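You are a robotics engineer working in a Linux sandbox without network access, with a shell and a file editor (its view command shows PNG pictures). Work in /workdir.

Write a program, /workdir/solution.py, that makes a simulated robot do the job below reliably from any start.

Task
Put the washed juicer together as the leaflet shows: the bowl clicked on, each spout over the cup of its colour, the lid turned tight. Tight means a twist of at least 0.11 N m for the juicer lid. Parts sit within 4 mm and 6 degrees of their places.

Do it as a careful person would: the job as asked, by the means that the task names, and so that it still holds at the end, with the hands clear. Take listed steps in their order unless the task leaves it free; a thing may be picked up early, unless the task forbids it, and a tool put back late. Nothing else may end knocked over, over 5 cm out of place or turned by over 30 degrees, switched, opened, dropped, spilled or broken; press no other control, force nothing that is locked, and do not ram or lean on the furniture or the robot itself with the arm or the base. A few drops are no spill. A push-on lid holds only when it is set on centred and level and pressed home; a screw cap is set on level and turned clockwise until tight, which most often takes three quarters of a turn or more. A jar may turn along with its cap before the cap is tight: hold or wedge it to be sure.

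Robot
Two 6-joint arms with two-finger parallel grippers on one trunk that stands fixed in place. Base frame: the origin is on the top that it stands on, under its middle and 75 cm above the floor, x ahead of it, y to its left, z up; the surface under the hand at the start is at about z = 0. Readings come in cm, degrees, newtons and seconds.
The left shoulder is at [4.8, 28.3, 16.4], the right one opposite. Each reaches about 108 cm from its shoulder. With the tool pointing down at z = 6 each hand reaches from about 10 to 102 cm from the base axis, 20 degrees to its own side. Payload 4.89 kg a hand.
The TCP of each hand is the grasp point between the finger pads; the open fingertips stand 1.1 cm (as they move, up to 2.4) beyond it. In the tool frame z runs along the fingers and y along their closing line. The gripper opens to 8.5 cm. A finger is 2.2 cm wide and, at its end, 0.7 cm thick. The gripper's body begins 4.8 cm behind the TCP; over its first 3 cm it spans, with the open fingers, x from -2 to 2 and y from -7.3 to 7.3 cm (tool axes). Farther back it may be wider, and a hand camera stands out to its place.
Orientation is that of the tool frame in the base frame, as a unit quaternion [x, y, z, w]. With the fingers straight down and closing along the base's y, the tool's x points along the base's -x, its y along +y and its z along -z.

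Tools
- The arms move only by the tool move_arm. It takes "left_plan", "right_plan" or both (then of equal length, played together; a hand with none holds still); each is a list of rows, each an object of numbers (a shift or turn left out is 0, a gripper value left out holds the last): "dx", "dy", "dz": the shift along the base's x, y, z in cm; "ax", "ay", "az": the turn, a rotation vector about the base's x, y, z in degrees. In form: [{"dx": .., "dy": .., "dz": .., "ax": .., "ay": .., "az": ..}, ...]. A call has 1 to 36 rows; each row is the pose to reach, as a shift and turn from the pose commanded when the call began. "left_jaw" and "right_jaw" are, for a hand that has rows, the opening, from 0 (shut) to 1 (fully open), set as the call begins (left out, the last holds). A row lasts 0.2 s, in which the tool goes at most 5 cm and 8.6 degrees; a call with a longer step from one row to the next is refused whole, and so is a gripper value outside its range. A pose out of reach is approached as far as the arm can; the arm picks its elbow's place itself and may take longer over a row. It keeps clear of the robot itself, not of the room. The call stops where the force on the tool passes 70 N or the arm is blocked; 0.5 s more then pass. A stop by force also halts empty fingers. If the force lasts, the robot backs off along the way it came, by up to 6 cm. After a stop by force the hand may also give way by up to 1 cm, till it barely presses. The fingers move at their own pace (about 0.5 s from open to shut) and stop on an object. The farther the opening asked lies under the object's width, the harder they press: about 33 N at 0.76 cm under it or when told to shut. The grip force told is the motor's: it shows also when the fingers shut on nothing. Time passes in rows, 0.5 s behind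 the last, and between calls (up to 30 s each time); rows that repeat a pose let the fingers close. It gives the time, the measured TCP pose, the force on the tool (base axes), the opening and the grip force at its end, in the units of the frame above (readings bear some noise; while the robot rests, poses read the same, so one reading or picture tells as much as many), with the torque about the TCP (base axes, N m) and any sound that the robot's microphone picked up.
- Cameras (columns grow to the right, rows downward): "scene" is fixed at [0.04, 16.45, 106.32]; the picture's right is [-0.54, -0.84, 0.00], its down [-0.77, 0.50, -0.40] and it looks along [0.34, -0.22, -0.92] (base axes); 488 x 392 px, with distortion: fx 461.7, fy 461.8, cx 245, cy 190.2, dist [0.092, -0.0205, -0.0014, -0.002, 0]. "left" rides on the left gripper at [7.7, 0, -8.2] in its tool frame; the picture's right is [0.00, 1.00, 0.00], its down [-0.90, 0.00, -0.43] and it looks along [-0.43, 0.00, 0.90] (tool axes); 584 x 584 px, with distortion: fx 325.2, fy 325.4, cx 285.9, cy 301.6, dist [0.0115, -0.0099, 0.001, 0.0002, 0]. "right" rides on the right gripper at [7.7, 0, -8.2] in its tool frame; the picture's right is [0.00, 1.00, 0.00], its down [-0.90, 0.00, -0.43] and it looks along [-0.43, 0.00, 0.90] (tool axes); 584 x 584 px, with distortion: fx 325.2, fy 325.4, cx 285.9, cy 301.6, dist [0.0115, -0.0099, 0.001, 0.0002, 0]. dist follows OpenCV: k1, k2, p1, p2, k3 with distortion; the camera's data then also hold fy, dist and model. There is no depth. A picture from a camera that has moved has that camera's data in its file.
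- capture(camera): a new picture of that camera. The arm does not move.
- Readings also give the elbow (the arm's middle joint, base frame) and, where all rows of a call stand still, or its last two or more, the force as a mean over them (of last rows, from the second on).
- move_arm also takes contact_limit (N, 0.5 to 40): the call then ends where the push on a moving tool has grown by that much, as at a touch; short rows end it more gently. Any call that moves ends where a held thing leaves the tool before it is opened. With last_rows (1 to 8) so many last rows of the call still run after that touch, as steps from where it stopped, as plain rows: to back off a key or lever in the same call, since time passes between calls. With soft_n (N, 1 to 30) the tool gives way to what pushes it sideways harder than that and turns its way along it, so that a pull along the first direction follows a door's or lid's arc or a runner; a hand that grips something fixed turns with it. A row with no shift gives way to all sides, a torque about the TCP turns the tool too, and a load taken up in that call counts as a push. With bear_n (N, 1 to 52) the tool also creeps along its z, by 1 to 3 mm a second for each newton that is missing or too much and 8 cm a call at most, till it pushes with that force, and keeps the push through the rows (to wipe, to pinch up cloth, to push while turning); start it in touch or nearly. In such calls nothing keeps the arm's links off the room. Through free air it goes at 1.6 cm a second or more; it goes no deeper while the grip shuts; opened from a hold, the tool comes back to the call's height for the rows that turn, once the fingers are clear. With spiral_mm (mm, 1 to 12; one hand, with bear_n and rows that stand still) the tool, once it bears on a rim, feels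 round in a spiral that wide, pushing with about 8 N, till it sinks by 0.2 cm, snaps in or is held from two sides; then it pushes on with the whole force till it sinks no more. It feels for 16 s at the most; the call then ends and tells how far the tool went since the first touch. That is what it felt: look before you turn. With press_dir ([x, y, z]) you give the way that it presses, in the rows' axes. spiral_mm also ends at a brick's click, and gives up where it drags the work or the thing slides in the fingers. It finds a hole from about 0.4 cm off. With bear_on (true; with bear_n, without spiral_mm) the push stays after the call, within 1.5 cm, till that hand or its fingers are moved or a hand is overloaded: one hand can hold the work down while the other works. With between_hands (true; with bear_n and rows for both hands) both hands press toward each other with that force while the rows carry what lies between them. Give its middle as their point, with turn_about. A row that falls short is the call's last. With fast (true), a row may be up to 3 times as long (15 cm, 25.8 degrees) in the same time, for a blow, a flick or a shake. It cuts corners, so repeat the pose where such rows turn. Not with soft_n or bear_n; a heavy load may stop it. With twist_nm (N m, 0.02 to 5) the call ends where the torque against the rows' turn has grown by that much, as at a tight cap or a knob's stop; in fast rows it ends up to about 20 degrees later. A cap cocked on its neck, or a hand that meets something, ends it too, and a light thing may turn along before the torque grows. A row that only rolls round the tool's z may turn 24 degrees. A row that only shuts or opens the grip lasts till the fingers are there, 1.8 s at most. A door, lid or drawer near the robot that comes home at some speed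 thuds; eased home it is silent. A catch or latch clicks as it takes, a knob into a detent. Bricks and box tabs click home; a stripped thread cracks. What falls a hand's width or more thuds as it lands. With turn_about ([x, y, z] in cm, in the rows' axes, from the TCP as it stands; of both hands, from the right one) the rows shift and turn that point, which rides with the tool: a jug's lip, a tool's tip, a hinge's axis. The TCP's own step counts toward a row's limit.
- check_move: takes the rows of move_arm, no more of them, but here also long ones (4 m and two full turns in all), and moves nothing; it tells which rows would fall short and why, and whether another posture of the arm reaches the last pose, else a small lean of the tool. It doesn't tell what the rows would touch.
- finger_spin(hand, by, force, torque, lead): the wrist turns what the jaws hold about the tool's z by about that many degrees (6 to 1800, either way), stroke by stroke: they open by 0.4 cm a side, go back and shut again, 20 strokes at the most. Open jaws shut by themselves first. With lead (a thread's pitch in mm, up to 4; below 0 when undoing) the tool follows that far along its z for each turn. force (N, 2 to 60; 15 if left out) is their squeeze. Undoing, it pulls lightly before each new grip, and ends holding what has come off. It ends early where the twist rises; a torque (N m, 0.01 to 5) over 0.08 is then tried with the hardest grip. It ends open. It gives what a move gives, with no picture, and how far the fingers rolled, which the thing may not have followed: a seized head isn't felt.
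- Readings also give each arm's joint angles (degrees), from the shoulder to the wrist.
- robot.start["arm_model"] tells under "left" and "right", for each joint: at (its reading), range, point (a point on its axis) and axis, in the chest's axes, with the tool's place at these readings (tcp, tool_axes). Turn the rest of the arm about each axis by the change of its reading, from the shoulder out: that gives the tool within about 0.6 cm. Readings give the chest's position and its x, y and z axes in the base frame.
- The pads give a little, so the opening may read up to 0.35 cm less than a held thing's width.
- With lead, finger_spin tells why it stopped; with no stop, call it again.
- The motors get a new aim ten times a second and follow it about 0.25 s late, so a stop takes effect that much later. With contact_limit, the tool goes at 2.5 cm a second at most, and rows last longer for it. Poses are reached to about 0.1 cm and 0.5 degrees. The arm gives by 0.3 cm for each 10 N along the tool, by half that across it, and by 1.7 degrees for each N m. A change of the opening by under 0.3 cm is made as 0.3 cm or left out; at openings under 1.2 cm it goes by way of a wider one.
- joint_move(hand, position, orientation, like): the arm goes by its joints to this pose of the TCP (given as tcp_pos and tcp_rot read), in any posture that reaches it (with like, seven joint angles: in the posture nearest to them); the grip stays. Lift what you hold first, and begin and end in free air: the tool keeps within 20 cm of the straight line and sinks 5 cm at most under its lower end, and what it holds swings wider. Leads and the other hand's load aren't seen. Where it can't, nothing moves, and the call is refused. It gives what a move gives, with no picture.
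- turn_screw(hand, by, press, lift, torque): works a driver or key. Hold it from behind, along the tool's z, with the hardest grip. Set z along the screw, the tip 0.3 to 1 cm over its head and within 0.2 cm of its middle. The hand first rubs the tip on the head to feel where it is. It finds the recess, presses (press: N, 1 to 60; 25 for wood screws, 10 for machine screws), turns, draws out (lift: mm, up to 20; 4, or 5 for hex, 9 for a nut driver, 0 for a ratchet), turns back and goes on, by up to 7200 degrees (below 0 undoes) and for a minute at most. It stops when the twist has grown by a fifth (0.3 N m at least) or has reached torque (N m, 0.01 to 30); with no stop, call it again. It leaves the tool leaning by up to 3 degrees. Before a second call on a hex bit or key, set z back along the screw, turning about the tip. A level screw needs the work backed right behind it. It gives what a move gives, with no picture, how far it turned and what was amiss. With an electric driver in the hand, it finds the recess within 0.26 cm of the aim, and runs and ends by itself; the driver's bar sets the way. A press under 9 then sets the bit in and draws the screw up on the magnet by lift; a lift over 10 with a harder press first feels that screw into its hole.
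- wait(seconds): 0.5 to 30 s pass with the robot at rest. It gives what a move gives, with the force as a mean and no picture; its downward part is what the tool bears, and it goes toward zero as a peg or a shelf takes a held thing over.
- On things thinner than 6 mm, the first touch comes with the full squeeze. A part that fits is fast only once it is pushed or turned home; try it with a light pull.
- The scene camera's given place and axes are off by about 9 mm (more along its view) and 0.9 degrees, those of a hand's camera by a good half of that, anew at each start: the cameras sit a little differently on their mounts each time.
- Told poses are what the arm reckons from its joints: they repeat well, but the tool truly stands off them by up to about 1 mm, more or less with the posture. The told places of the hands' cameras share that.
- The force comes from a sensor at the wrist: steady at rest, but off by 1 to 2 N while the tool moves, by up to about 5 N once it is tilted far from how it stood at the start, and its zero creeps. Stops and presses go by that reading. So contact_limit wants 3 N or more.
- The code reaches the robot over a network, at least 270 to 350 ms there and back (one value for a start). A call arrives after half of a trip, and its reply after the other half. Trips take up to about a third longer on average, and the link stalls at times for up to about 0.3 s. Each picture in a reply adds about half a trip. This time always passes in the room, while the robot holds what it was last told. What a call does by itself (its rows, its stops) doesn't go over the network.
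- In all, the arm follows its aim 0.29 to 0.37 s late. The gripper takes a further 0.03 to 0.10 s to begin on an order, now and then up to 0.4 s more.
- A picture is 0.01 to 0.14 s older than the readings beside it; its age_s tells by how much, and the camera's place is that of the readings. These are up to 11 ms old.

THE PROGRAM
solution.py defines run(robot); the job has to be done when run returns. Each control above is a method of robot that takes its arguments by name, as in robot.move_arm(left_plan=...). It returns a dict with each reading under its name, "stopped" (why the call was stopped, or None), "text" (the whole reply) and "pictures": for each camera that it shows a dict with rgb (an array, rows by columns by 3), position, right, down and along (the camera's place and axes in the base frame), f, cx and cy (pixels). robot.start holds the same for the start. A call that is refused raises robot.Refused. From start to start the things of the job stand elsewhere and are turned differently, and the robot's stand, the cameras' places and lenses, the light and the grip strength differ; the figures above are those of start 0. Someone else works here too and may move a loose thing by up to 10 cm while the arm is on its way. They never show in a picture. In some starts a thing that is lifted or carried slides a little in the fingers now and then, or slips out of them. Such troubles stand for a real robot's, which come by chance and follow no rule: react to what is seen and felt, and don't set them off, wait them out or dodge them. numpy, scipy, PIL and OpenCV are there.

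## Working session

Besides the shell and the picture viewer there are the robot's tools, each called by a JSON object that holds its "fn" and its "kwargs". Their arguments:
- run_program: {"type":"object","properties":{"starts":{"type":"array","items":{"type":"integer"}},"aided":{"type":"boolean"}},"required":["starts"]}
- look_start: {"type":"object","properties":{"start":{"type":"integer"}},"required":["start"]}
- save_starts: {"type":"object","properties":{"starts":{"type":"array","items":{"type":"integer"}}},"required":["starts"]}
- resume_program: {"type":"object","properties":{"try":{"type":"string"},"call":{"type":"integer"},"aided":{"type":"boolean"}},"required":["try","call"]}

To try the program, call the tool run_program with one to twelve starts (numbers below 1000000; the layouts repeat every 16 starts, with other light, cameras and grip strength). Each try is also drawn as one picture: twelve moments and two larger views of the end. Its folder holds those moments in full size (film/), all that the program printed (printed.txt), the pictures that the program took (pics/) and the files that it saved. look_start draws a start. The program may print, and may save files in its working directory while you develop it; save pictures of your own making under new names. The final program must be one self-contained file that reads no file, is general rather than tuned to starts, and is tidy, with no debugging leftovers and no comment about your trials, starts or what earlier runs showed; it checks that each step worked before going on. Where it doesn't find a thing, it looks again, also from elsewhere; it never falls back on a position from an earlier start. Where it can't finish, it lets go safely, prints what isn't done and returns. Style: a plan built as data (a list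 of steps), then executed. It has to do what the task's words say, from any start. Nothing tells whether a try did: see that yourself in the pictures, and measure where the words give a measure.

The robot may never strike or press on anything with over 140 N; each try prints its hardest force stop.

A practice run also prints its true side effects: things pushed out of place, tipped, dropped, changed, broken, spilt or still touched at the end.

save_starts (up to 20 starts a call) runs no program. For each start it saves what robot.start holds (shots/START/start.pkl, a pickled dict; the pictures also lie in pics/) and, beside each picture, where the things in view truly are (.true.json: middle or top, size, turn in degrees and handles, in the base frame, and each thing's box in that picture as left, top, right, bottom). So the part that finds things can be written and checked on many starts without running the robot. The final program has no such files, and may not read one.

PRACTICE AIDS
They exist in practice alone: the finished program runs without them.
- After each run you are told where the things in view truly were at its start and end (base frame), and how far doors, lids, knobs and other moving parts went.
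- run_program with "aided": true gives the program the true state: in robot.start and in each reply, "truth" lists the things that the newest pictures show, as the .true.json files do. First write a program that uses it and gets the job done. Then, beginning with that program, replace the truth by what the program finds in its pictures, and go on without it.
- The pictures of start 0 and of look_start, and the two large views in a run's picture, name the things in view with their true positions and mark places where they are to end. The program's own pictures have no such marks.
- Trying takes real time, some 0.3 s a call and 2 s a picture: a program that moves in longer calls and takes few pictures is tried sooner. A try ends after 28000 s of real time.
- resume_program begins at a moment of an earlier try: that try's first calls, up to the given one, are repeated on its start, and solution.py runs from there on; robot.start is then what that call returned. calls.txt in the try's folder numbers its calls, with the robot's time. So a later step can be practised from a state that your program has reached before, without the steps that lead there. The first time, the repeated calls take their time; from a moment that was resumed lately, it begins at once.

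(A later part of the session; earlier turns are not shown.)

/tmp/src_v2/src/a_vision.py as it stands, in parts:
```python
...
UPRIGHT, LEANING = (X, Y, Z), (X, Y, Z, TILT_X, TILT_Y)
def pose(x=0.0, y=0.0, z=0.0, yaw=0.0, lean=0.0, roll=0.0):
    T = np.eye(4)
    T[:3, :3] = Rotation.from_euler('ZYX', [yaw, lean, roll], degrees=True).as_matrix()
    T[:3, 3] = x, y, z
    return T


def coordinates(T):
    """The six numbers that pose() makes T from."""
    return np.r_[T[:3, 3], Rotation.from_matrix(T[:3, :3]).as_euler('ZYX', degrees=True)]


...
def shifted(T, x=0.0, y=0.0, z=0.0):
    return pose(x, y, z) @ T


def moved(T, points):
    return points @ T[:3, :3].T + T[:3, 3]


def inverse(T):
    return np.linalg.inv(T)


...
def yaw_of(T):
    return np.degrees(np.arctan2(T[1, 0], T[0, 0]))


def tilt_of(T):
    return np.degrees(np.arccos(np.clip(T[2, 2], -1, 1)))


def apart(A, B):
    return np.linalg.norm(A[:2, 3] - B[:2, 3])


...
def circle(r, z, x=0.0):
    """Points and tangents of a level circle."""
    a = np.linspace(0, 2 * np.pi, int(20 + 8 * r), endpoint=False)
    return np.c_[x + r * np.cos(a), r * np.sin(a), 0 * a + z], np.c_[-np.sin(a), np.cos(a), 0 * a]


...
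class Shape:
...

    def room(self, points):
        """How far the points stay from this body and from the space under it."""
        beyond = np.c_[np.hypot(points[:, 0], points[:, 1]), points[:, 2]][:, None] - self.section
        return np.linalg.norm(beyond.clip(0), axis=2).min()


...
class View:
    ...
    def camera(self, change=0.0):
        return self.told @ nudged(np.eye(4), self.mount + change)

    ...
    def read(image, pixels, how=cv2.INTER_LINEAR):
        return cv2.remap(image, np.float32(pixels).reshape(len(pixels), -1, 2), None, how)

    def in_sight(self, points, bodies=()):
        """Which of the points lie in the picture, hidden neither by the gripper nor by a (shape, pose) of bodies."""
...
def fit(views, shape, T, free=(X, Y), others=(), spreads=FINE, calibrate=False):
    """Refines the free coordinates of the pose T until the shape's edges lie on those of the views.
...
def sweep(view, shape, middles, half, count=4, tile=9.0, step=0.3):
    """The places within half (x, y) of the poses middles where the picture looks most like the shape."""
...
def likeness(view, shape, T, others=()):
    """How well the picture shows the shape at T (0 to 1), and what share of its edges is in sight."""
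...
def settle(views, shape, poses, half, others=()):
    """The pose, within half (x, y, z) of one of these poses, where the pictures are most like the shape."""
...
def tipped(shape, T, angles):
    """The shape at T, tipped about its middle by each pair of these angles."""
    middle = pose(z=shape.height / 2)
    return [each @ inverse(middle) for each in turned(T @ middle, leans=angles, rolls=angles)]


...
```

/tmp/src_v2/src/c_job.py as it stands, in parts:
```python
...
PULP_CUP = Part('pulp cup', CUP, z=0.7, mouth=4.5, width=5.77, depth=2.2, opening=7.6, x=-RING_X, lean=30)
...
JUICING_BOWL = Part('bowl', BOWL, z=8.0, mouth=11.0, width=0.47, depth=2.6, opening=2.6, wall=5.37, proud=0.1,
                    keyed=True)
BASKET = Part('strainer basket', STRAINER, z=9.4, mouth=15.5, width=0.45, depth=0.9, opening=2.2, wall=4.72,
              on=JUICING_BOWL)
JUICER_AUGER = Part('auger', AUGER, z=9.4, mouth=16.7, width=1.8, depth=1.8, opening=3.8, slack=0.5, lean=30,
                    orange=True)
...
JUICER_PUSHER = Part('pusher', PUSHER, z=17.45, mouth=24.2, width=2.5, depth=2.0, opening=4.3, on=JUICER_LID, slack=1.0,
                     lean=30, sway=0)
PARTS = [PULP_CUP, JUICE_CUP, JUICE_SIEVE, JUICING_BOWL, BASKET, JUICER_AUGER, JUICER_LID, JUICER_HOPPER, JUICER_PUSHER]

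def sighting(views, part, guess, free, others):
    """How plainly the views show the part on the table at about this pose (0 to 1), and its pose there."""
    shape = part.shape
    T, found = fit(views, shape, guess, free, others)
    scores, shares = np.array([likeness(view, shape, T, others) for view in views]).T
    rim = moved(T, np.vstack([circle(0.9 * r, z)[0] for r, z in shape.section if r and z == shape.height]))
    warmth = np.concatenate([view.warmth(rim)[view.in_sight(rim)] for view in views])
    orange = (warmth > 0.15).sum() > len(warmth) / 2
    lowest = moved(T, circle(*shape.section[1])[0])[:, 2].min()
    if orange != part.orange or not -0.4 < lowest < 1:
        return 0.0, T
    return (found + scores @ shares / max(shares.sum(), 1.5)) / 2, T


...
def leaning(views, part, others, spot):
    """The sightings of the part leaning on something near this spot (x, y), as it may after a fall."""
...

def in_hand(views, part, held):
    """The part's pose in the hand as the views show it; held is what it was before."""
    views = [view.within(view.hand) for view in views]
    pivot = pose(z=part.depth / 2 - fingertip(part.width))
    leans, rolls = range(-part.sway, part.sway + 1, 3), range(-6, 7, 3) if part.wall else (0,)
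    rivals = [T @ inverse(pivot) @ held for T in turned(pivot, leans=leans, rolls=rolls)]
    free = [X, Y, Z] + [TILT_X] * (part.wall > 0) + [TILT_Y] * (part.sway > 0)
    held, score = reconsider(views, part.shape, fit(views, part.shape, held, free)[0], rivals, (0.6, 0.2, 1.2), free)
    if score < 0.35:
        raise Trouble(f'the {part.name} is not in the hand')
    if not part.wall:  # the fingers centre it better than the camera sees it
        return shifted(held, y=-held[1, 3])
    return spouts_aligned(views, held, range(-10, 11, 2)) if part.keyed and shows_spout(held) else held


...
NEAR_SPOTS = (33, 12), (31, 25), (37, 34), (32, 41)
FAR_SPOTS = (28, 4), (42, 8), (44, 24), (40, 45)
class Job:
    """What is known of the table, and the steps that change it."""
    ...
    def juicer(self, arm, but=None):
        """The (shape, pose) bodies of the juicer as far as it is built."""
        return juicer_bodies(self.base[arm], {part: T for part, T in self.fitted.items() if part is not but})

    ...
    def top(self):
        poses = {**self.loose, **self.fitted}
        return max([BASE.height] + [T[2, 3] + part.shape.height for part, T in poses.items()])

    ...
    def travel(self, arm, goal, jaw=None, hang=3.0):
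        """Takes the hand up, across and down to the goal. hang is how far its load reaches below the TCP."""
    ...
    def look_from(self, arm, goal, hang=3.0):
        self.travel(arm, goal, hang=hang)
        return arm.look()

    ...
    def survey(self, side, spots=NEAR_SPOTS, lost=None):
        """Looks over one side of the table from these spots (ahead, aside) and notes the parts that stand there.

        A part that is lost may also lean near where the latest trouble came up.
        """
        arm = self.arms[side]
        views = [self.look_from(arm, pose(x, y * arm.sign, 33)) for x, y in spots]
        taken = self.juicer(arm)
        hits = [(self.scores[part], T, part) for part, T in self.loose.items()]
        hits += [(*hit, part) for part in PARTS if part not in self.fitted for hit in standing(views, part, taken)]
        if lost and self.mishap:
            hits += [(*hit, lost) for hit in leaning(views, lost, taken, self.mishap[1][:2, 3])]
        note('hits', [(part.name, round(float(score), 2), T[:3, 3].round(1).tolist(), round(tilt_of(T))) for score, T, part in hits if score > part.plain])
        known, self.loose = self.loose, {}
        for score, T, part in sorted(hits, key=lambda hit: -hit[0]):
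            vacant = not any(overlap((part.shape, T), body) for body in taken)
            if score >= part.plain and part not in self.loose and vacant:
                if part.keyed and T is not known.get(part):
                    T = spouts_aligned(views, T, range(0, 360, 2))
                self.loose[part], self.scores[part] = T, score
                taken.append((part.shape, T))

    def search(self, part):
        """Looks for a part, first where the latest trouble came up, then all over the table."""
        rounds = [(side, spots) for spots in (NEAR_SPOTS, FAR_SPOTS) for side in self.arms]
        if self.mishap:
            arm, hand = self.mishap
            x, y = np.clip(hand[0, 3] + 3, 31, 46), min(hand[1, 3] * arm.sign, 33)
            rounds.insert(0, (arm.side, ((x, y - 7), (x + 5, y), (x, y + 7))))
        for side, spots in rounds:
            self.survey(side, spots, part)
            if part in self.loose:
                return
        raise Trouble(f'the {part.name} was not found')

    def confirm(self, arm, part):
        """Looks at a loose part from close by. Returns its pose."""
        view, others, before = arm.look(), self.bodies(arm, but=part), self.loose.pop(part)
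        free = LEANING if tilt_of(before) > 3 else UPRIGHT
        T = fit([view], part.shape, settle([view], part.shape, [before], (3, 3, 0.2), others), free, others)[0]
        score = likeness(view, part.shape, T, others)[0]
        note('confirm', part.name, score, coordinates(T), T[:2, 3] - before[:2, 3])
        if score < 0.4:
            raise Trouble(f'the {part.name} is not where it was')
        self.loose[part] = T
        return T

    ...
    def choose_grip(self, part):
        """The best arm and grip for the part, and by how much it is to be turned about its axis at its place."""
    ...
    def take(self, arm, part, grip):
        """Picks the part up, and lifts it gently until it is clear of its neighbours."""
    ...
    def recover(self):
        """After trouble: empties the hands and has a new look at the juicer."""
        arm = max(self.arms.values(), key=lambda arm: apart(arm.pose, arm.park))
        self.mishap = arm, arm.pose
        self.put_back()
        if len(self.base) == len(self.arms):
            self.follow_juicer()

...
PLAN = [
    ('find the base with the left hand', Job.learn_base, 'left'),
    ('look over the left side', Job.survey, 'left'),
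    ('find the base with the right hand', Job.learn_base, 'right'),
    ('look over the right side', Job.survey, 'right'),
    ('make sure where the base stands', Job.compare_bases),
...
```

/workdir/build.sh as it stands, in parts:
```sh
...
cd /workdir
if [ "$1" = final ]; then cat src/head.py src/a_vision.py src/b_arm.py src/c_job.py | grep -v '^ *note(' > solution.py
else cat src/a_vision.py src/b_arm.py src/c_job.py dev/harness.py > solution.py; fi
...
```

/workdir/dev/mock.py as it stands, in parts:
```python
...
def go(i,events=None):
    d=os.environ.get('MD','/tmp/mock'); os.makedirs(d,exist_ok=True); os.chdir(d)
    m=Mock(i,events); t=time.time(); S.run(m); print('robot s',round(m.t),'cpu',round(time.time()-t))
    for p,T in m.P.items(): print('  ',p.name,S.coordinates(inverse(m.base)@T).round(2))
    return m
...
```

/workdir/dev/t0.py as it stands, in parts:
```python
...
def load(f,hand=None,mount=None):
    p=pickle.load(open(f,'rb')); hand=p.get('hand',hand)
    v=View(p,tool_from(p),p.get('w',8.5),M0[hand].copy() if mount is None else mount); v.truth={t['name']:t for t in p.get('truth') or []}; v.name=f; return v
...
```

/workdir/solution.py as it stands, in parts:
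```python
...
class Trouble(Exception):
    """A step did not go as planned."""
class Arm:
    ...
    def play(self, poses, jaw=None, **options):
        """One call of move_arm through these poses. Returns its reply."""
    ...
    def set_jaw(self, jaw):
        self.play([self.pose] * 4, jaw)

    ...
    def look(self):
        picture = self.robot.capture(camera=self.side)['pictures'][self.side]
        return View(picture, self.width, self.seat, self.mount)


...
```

```bash
cd /workdir; python3 - <<'E'
import re
p='src/a_vision.py'; s=open(p).read()
s=s.replace('''    def room(self, points):
''','''    def lowest(self, T):
        """The height of this body's lowest point at the pose T."""
        return T[2, 3] + (self.section @ (-np.hypot(T[0, 2], T[1, 2]), T[2, 2])).min()

    def room(self, points):
''')
open(p,'w').write(s)

p='src/c_job.py'; s=open(p).read()
old=s[s.index('def sighting('):s.index('def in_hand(')]
new='''def sighting(views, part, guess, free, others, floor=(-0.4, 1)):
    """How plainly the views show the part at about this pose, resting between these heights (0 to 1); and its pose."""
    shape = part.shape
    T, found = fit(views, shape, guess, free, others)
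    scores, shares = np.array([likeness(view, shape, T, others) for view in views]).T
    rim = moved(T, np.vstack([circle(0.9 * r, z)[0] for r, z in shape.section if r and z == shape.height]))
    warmth = np.concatenate([view.warmth(rim)[view.in_sight(rim)] for view in views])
    orange = (warmth > 0.15).sum() > len(warmth) / 2
    if orange != part.orange or not floor[0] < shape.lowest(T) < floor[1]:
        return 0.0, T
    return (found + scores @ shares / max(shares.sum(), 1.5)) / 2, T


def standing(views, part, others):
    """The sightings of the part standing upright."""
    guesses = []
    for view in views:
        for T in sweep(view, part.shape, [pose(*view.camera()[:2, 3] + (9, 0), 0.4)], (27, 27)):
            if all(apart(T, other) > 1 for other in guesses):
                guesses.append(T)
    return [sighting(views, part, settle(views, part.shape, [T], (0.6, 0.6, 0.4)), UPRIGHT, others) for T in guesses]


def fallen(views, part, others, spot, half, heights):
    """The sightings of the part as it may rest after a fall: within half (x, y) of the spot, at about these heights."""
    shape = part.shape
    stances = [pose(*spot, 0, yaw, tilt) for tilt in (0, 10, 20, 30) for yaw in np.linspace(0, 360, 1 + tilt * 3 // 5)]
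    stances = [shifted(T, z=z - shape.lowest(T)) for T in stances for z in heights]
    guesses = [settle(views, shape, tipped(shape, T, (-5, 0, 5)), (0.6, 0.6, 1.0), others)
               for view in views for T in sweep(view, shape, stances, half, count=2)]
    return [sighting(views, part, T, LEANING, others, (heights[0] - 0.6, heights[-1] + 0.6)) for T in guesses]


'''
s=s.replace(old,new)
s=s.replace('''            hits += [(*hit, lost) for hit in leaning(views, lost, taken, self.mishap[1][:2, 3])]
''','''            spot = self.mishap[1][:2, 3]
            hits += [(score, T, lost) for score, T in fallen(views, lost, taken, spot, (9, 9), [0.4]) if tilt_of(T) > 4]
''')
old=s[s.index('    def search(self, part):'):s.index('    def confirm(')]
new='''    def survey_juicer(self, arm, part):
        """Looks whether the part has fallen onto the juicer, and if so notes it as loose there."""
        spot = self.place(arm, part)[:2, 3]
        views = [self.look_from(arm, pose(*spot + (4, y), part.mouth + part.shape.height + 9)) for y in (-5, 0, 5)]
        hits = fallen(views, part, self.juicer(arm), spot, (0, 0), part.z + np.array([0.2, 1.5, 3]))
        score, T = max(hits, key=lambda hit: hit[0])
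        note('onjuicer', part.name, score, coordinates(inverse(self.base[arm]) @ T), tilt_of(T))
        if score >= part.plain:
            self.loose[part], self.scores[part] = T, score

    def search(self, part):
        """Looks for a part: where the latest trouble came up, on the juicer, and then all over the table."""
        looks = [(self.survey, side, spots) for spots in (NEAR_SPOTS, FAR_SPOTS) for side in self.arms]
        if self.mishap:
            arm, hand = self.mishap
            x, y = np.clip(hand[0, 3] + 3, 31, 46), min(hand[1, 3] * arm.sign, 33)
            looks[:0] = (self.survey, arm.side, ((x, y - 7), (x + 5, y), (x, y + 7))), (self.survey_juicer, arm)
        for look, *where in looks:
            look(*where, part)
            if part in self.loose:
                return
        raise Trouble(f'the {part.name} was not found')

'''
s=s.replace(old,new)
open(p,'w').write(s)
E
cat > dev/inject2.py <<'E'

# ---- development only: drops parts on purpose
_run=run
def run(robot):
    global ATTEMPTS
    ATTEMPTS=3
    seed=int(abs(robot.start['left_tcp_pos'][0])*100); rng=np.random.default_rng(seed)
    TN=dict(zip(PARTS,['pulp cup','juice cup','juice sieve','juicing bowl','strainer basket','auger','juicer lid','hopper','pusher']))
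    def truth(arm,part):
        for n,k,r in arm.robot.log[::-1][:8]:
            for t in r.get('truth') or []:
                if t['name']==TN[part]: return t['centre'],t['tilt']
    def table_drop(job,part):
        if part not in job.loose: return
        try:
            arm,grip,turn=job.choose_grip(part); job.take(arm,part,grip)
            h=rng.uniform(3,13); arm.go(shifted(arm.pose,z=h-8))
            v=job.base[arm][:2,3]-arm.pose[:2,3]; v=v/np.linalg.norm(v)*(h>8)*rng.uniform(0,4)
            arm.play([shifted(arm.pose,*v*min(k,2)/2) for k in(1,2,3,4)],part.width+.45)
            job.load=None; job.mishap=arm,hand=arm,arm.pose; arm.set_jaw(part.opening); arm.go(shifted(arm.pose,z=6))
            x,y=np.clip(hand[0,3]+3,31,46),min(hand[1,3]*arm.sign,33)
            note('DROP',part.name); job.survey(arm.side,((x,y-7),(x+5,y),(x,y+7)),part)
            print('drop',part.name,round(h),truth(arm,part)[1] if truth(arm,part) else None,round(tilt_of(job.loose[part])) if part in job.loose else 'lost')
        except Trouble as e: print('T',e); job.recover()
    def juicer_drop(job,part):
        if part not in job.loose: job.search(part)
        arm,grip,turn=job.choose_grip(part); job.take(arm,part,grip)
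        place=job.place(arm,part); h=rng.uniform(0,2); off=rng.normal(0,.12,2)
        goal=pose(*place[:2,3]+off,part.mouth+1.2+h,yaw_of(place)+turn)@grip
        job.travel(arm,shifted(goal,z=max(job.top()+2.5-part.mouth-1.2-h,0)),hang=10)
        note('ABSENT',part.name)
        arm.go(goal); arm.set_jaw(part.width+.45); job.load=None
        arm.set_jaw(part.opening); job.recover(); note('DROP',part.name); t=truth(arm,part)
        print('onto',part.name,round(h,1),t and (moved(inverse(job.base[arm]),np.array(t[0])).round(1).tolist(),t[1]))
    def absent(job,part):
        arm=job.arms['left' if job.loose.get(part,pose())[1,3]>0 else 'right']; keep=dict(job.loose),dict(job.scores); note('NEG',part.name)
        job.survey_juicer(arm,part); job.loose,job.scores=keep
    if seed%2:
        PLAN[5:-1]=[('drop',table_drop,p) for p in rng.permutation(PARTS)]+[('drop',table_drop,p) for p in (PULP_CUP,JUICER_PUSHER,JUICER_AUGER,BASKET,JUICING_BOWL)]
    else:
        for k in range(len(PLAN))[::-1]:
            if PLAN[k][1] is Job.put: PLAN[k:k]=[('absent',absent,PLAN[k][2]),('drop',juicer_drop,PLAN[k][2])]
    _run(robot)
E
sed -i "/note('ABSENT'/d" dev/inject2.py
./build.sh; timeout 300 python3 dev/mock.py 3 | tail -12; cat dev/inject2.py >> solution.py; python3 -m py_compile solution.py; ls shots | tr '\n' ' '; python3 - <<'E'
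import pickle,glob
for d in sorted(glob.glob('/workdir/shots/*'),key=lambda d:int(d.split('/')[-1])):
    s=pickle.load(open(d+'/start.pkl','rb')); print(d.split('/')[-1],int(abs(s['left_tcp_pos'][0])*100)%2,end='; ')
E
```

```text
1237 solution.py
The juicer is put together.
robot s 468 cpu 27
   pulp cup [-9.790e+00  6.000e-02  7.000e-01  8.793e+01  0.000e+00  0.000e+00]
   juice cup [ 9.8000e+00  3.0000e-02  7.0000e-01 -1.2907e+02  0.0000e+00  0.0000e+00]
   sieve [9.840e+00 2.000e-02 5.800e+00 8.793e+01 0.000e+00 0.000e+00]
   bowl [-0.03 -0.01  8.    0.02  0.    0.  ]
   strainer basket [ 0.000e+00  6.000e-02  9.400e+00 -6.607e+01  0.000e+00  0.000e+00]
   auger [-3.000e-02 -4.000e-02  9.400e+00  8.904e+01  0.000e+00  0.000e+00]
   lid [ 4.000e-02 -7.000e-02  1.470e+01 -9.207e+01  0.000e+00  0.000e+00]
   hopper [ 0.   -0.05 20.9  38.05  0.    0.  ]
   pusher [-3.000e-02 -5.000e-02  1.745e+01  8.904e+01  0.000e+00  0.000e+00]
0 1 10 11 12 13 14 15 2 3 4 5 6 7 8 9 0 1; 1 1; 2 0; 3 1; 4 0; 5 1; 6 1; 7 1; 8 0; 9 0; 10 1; 11 1; 12 1; 13 1; 14 0; 15 0; 
```

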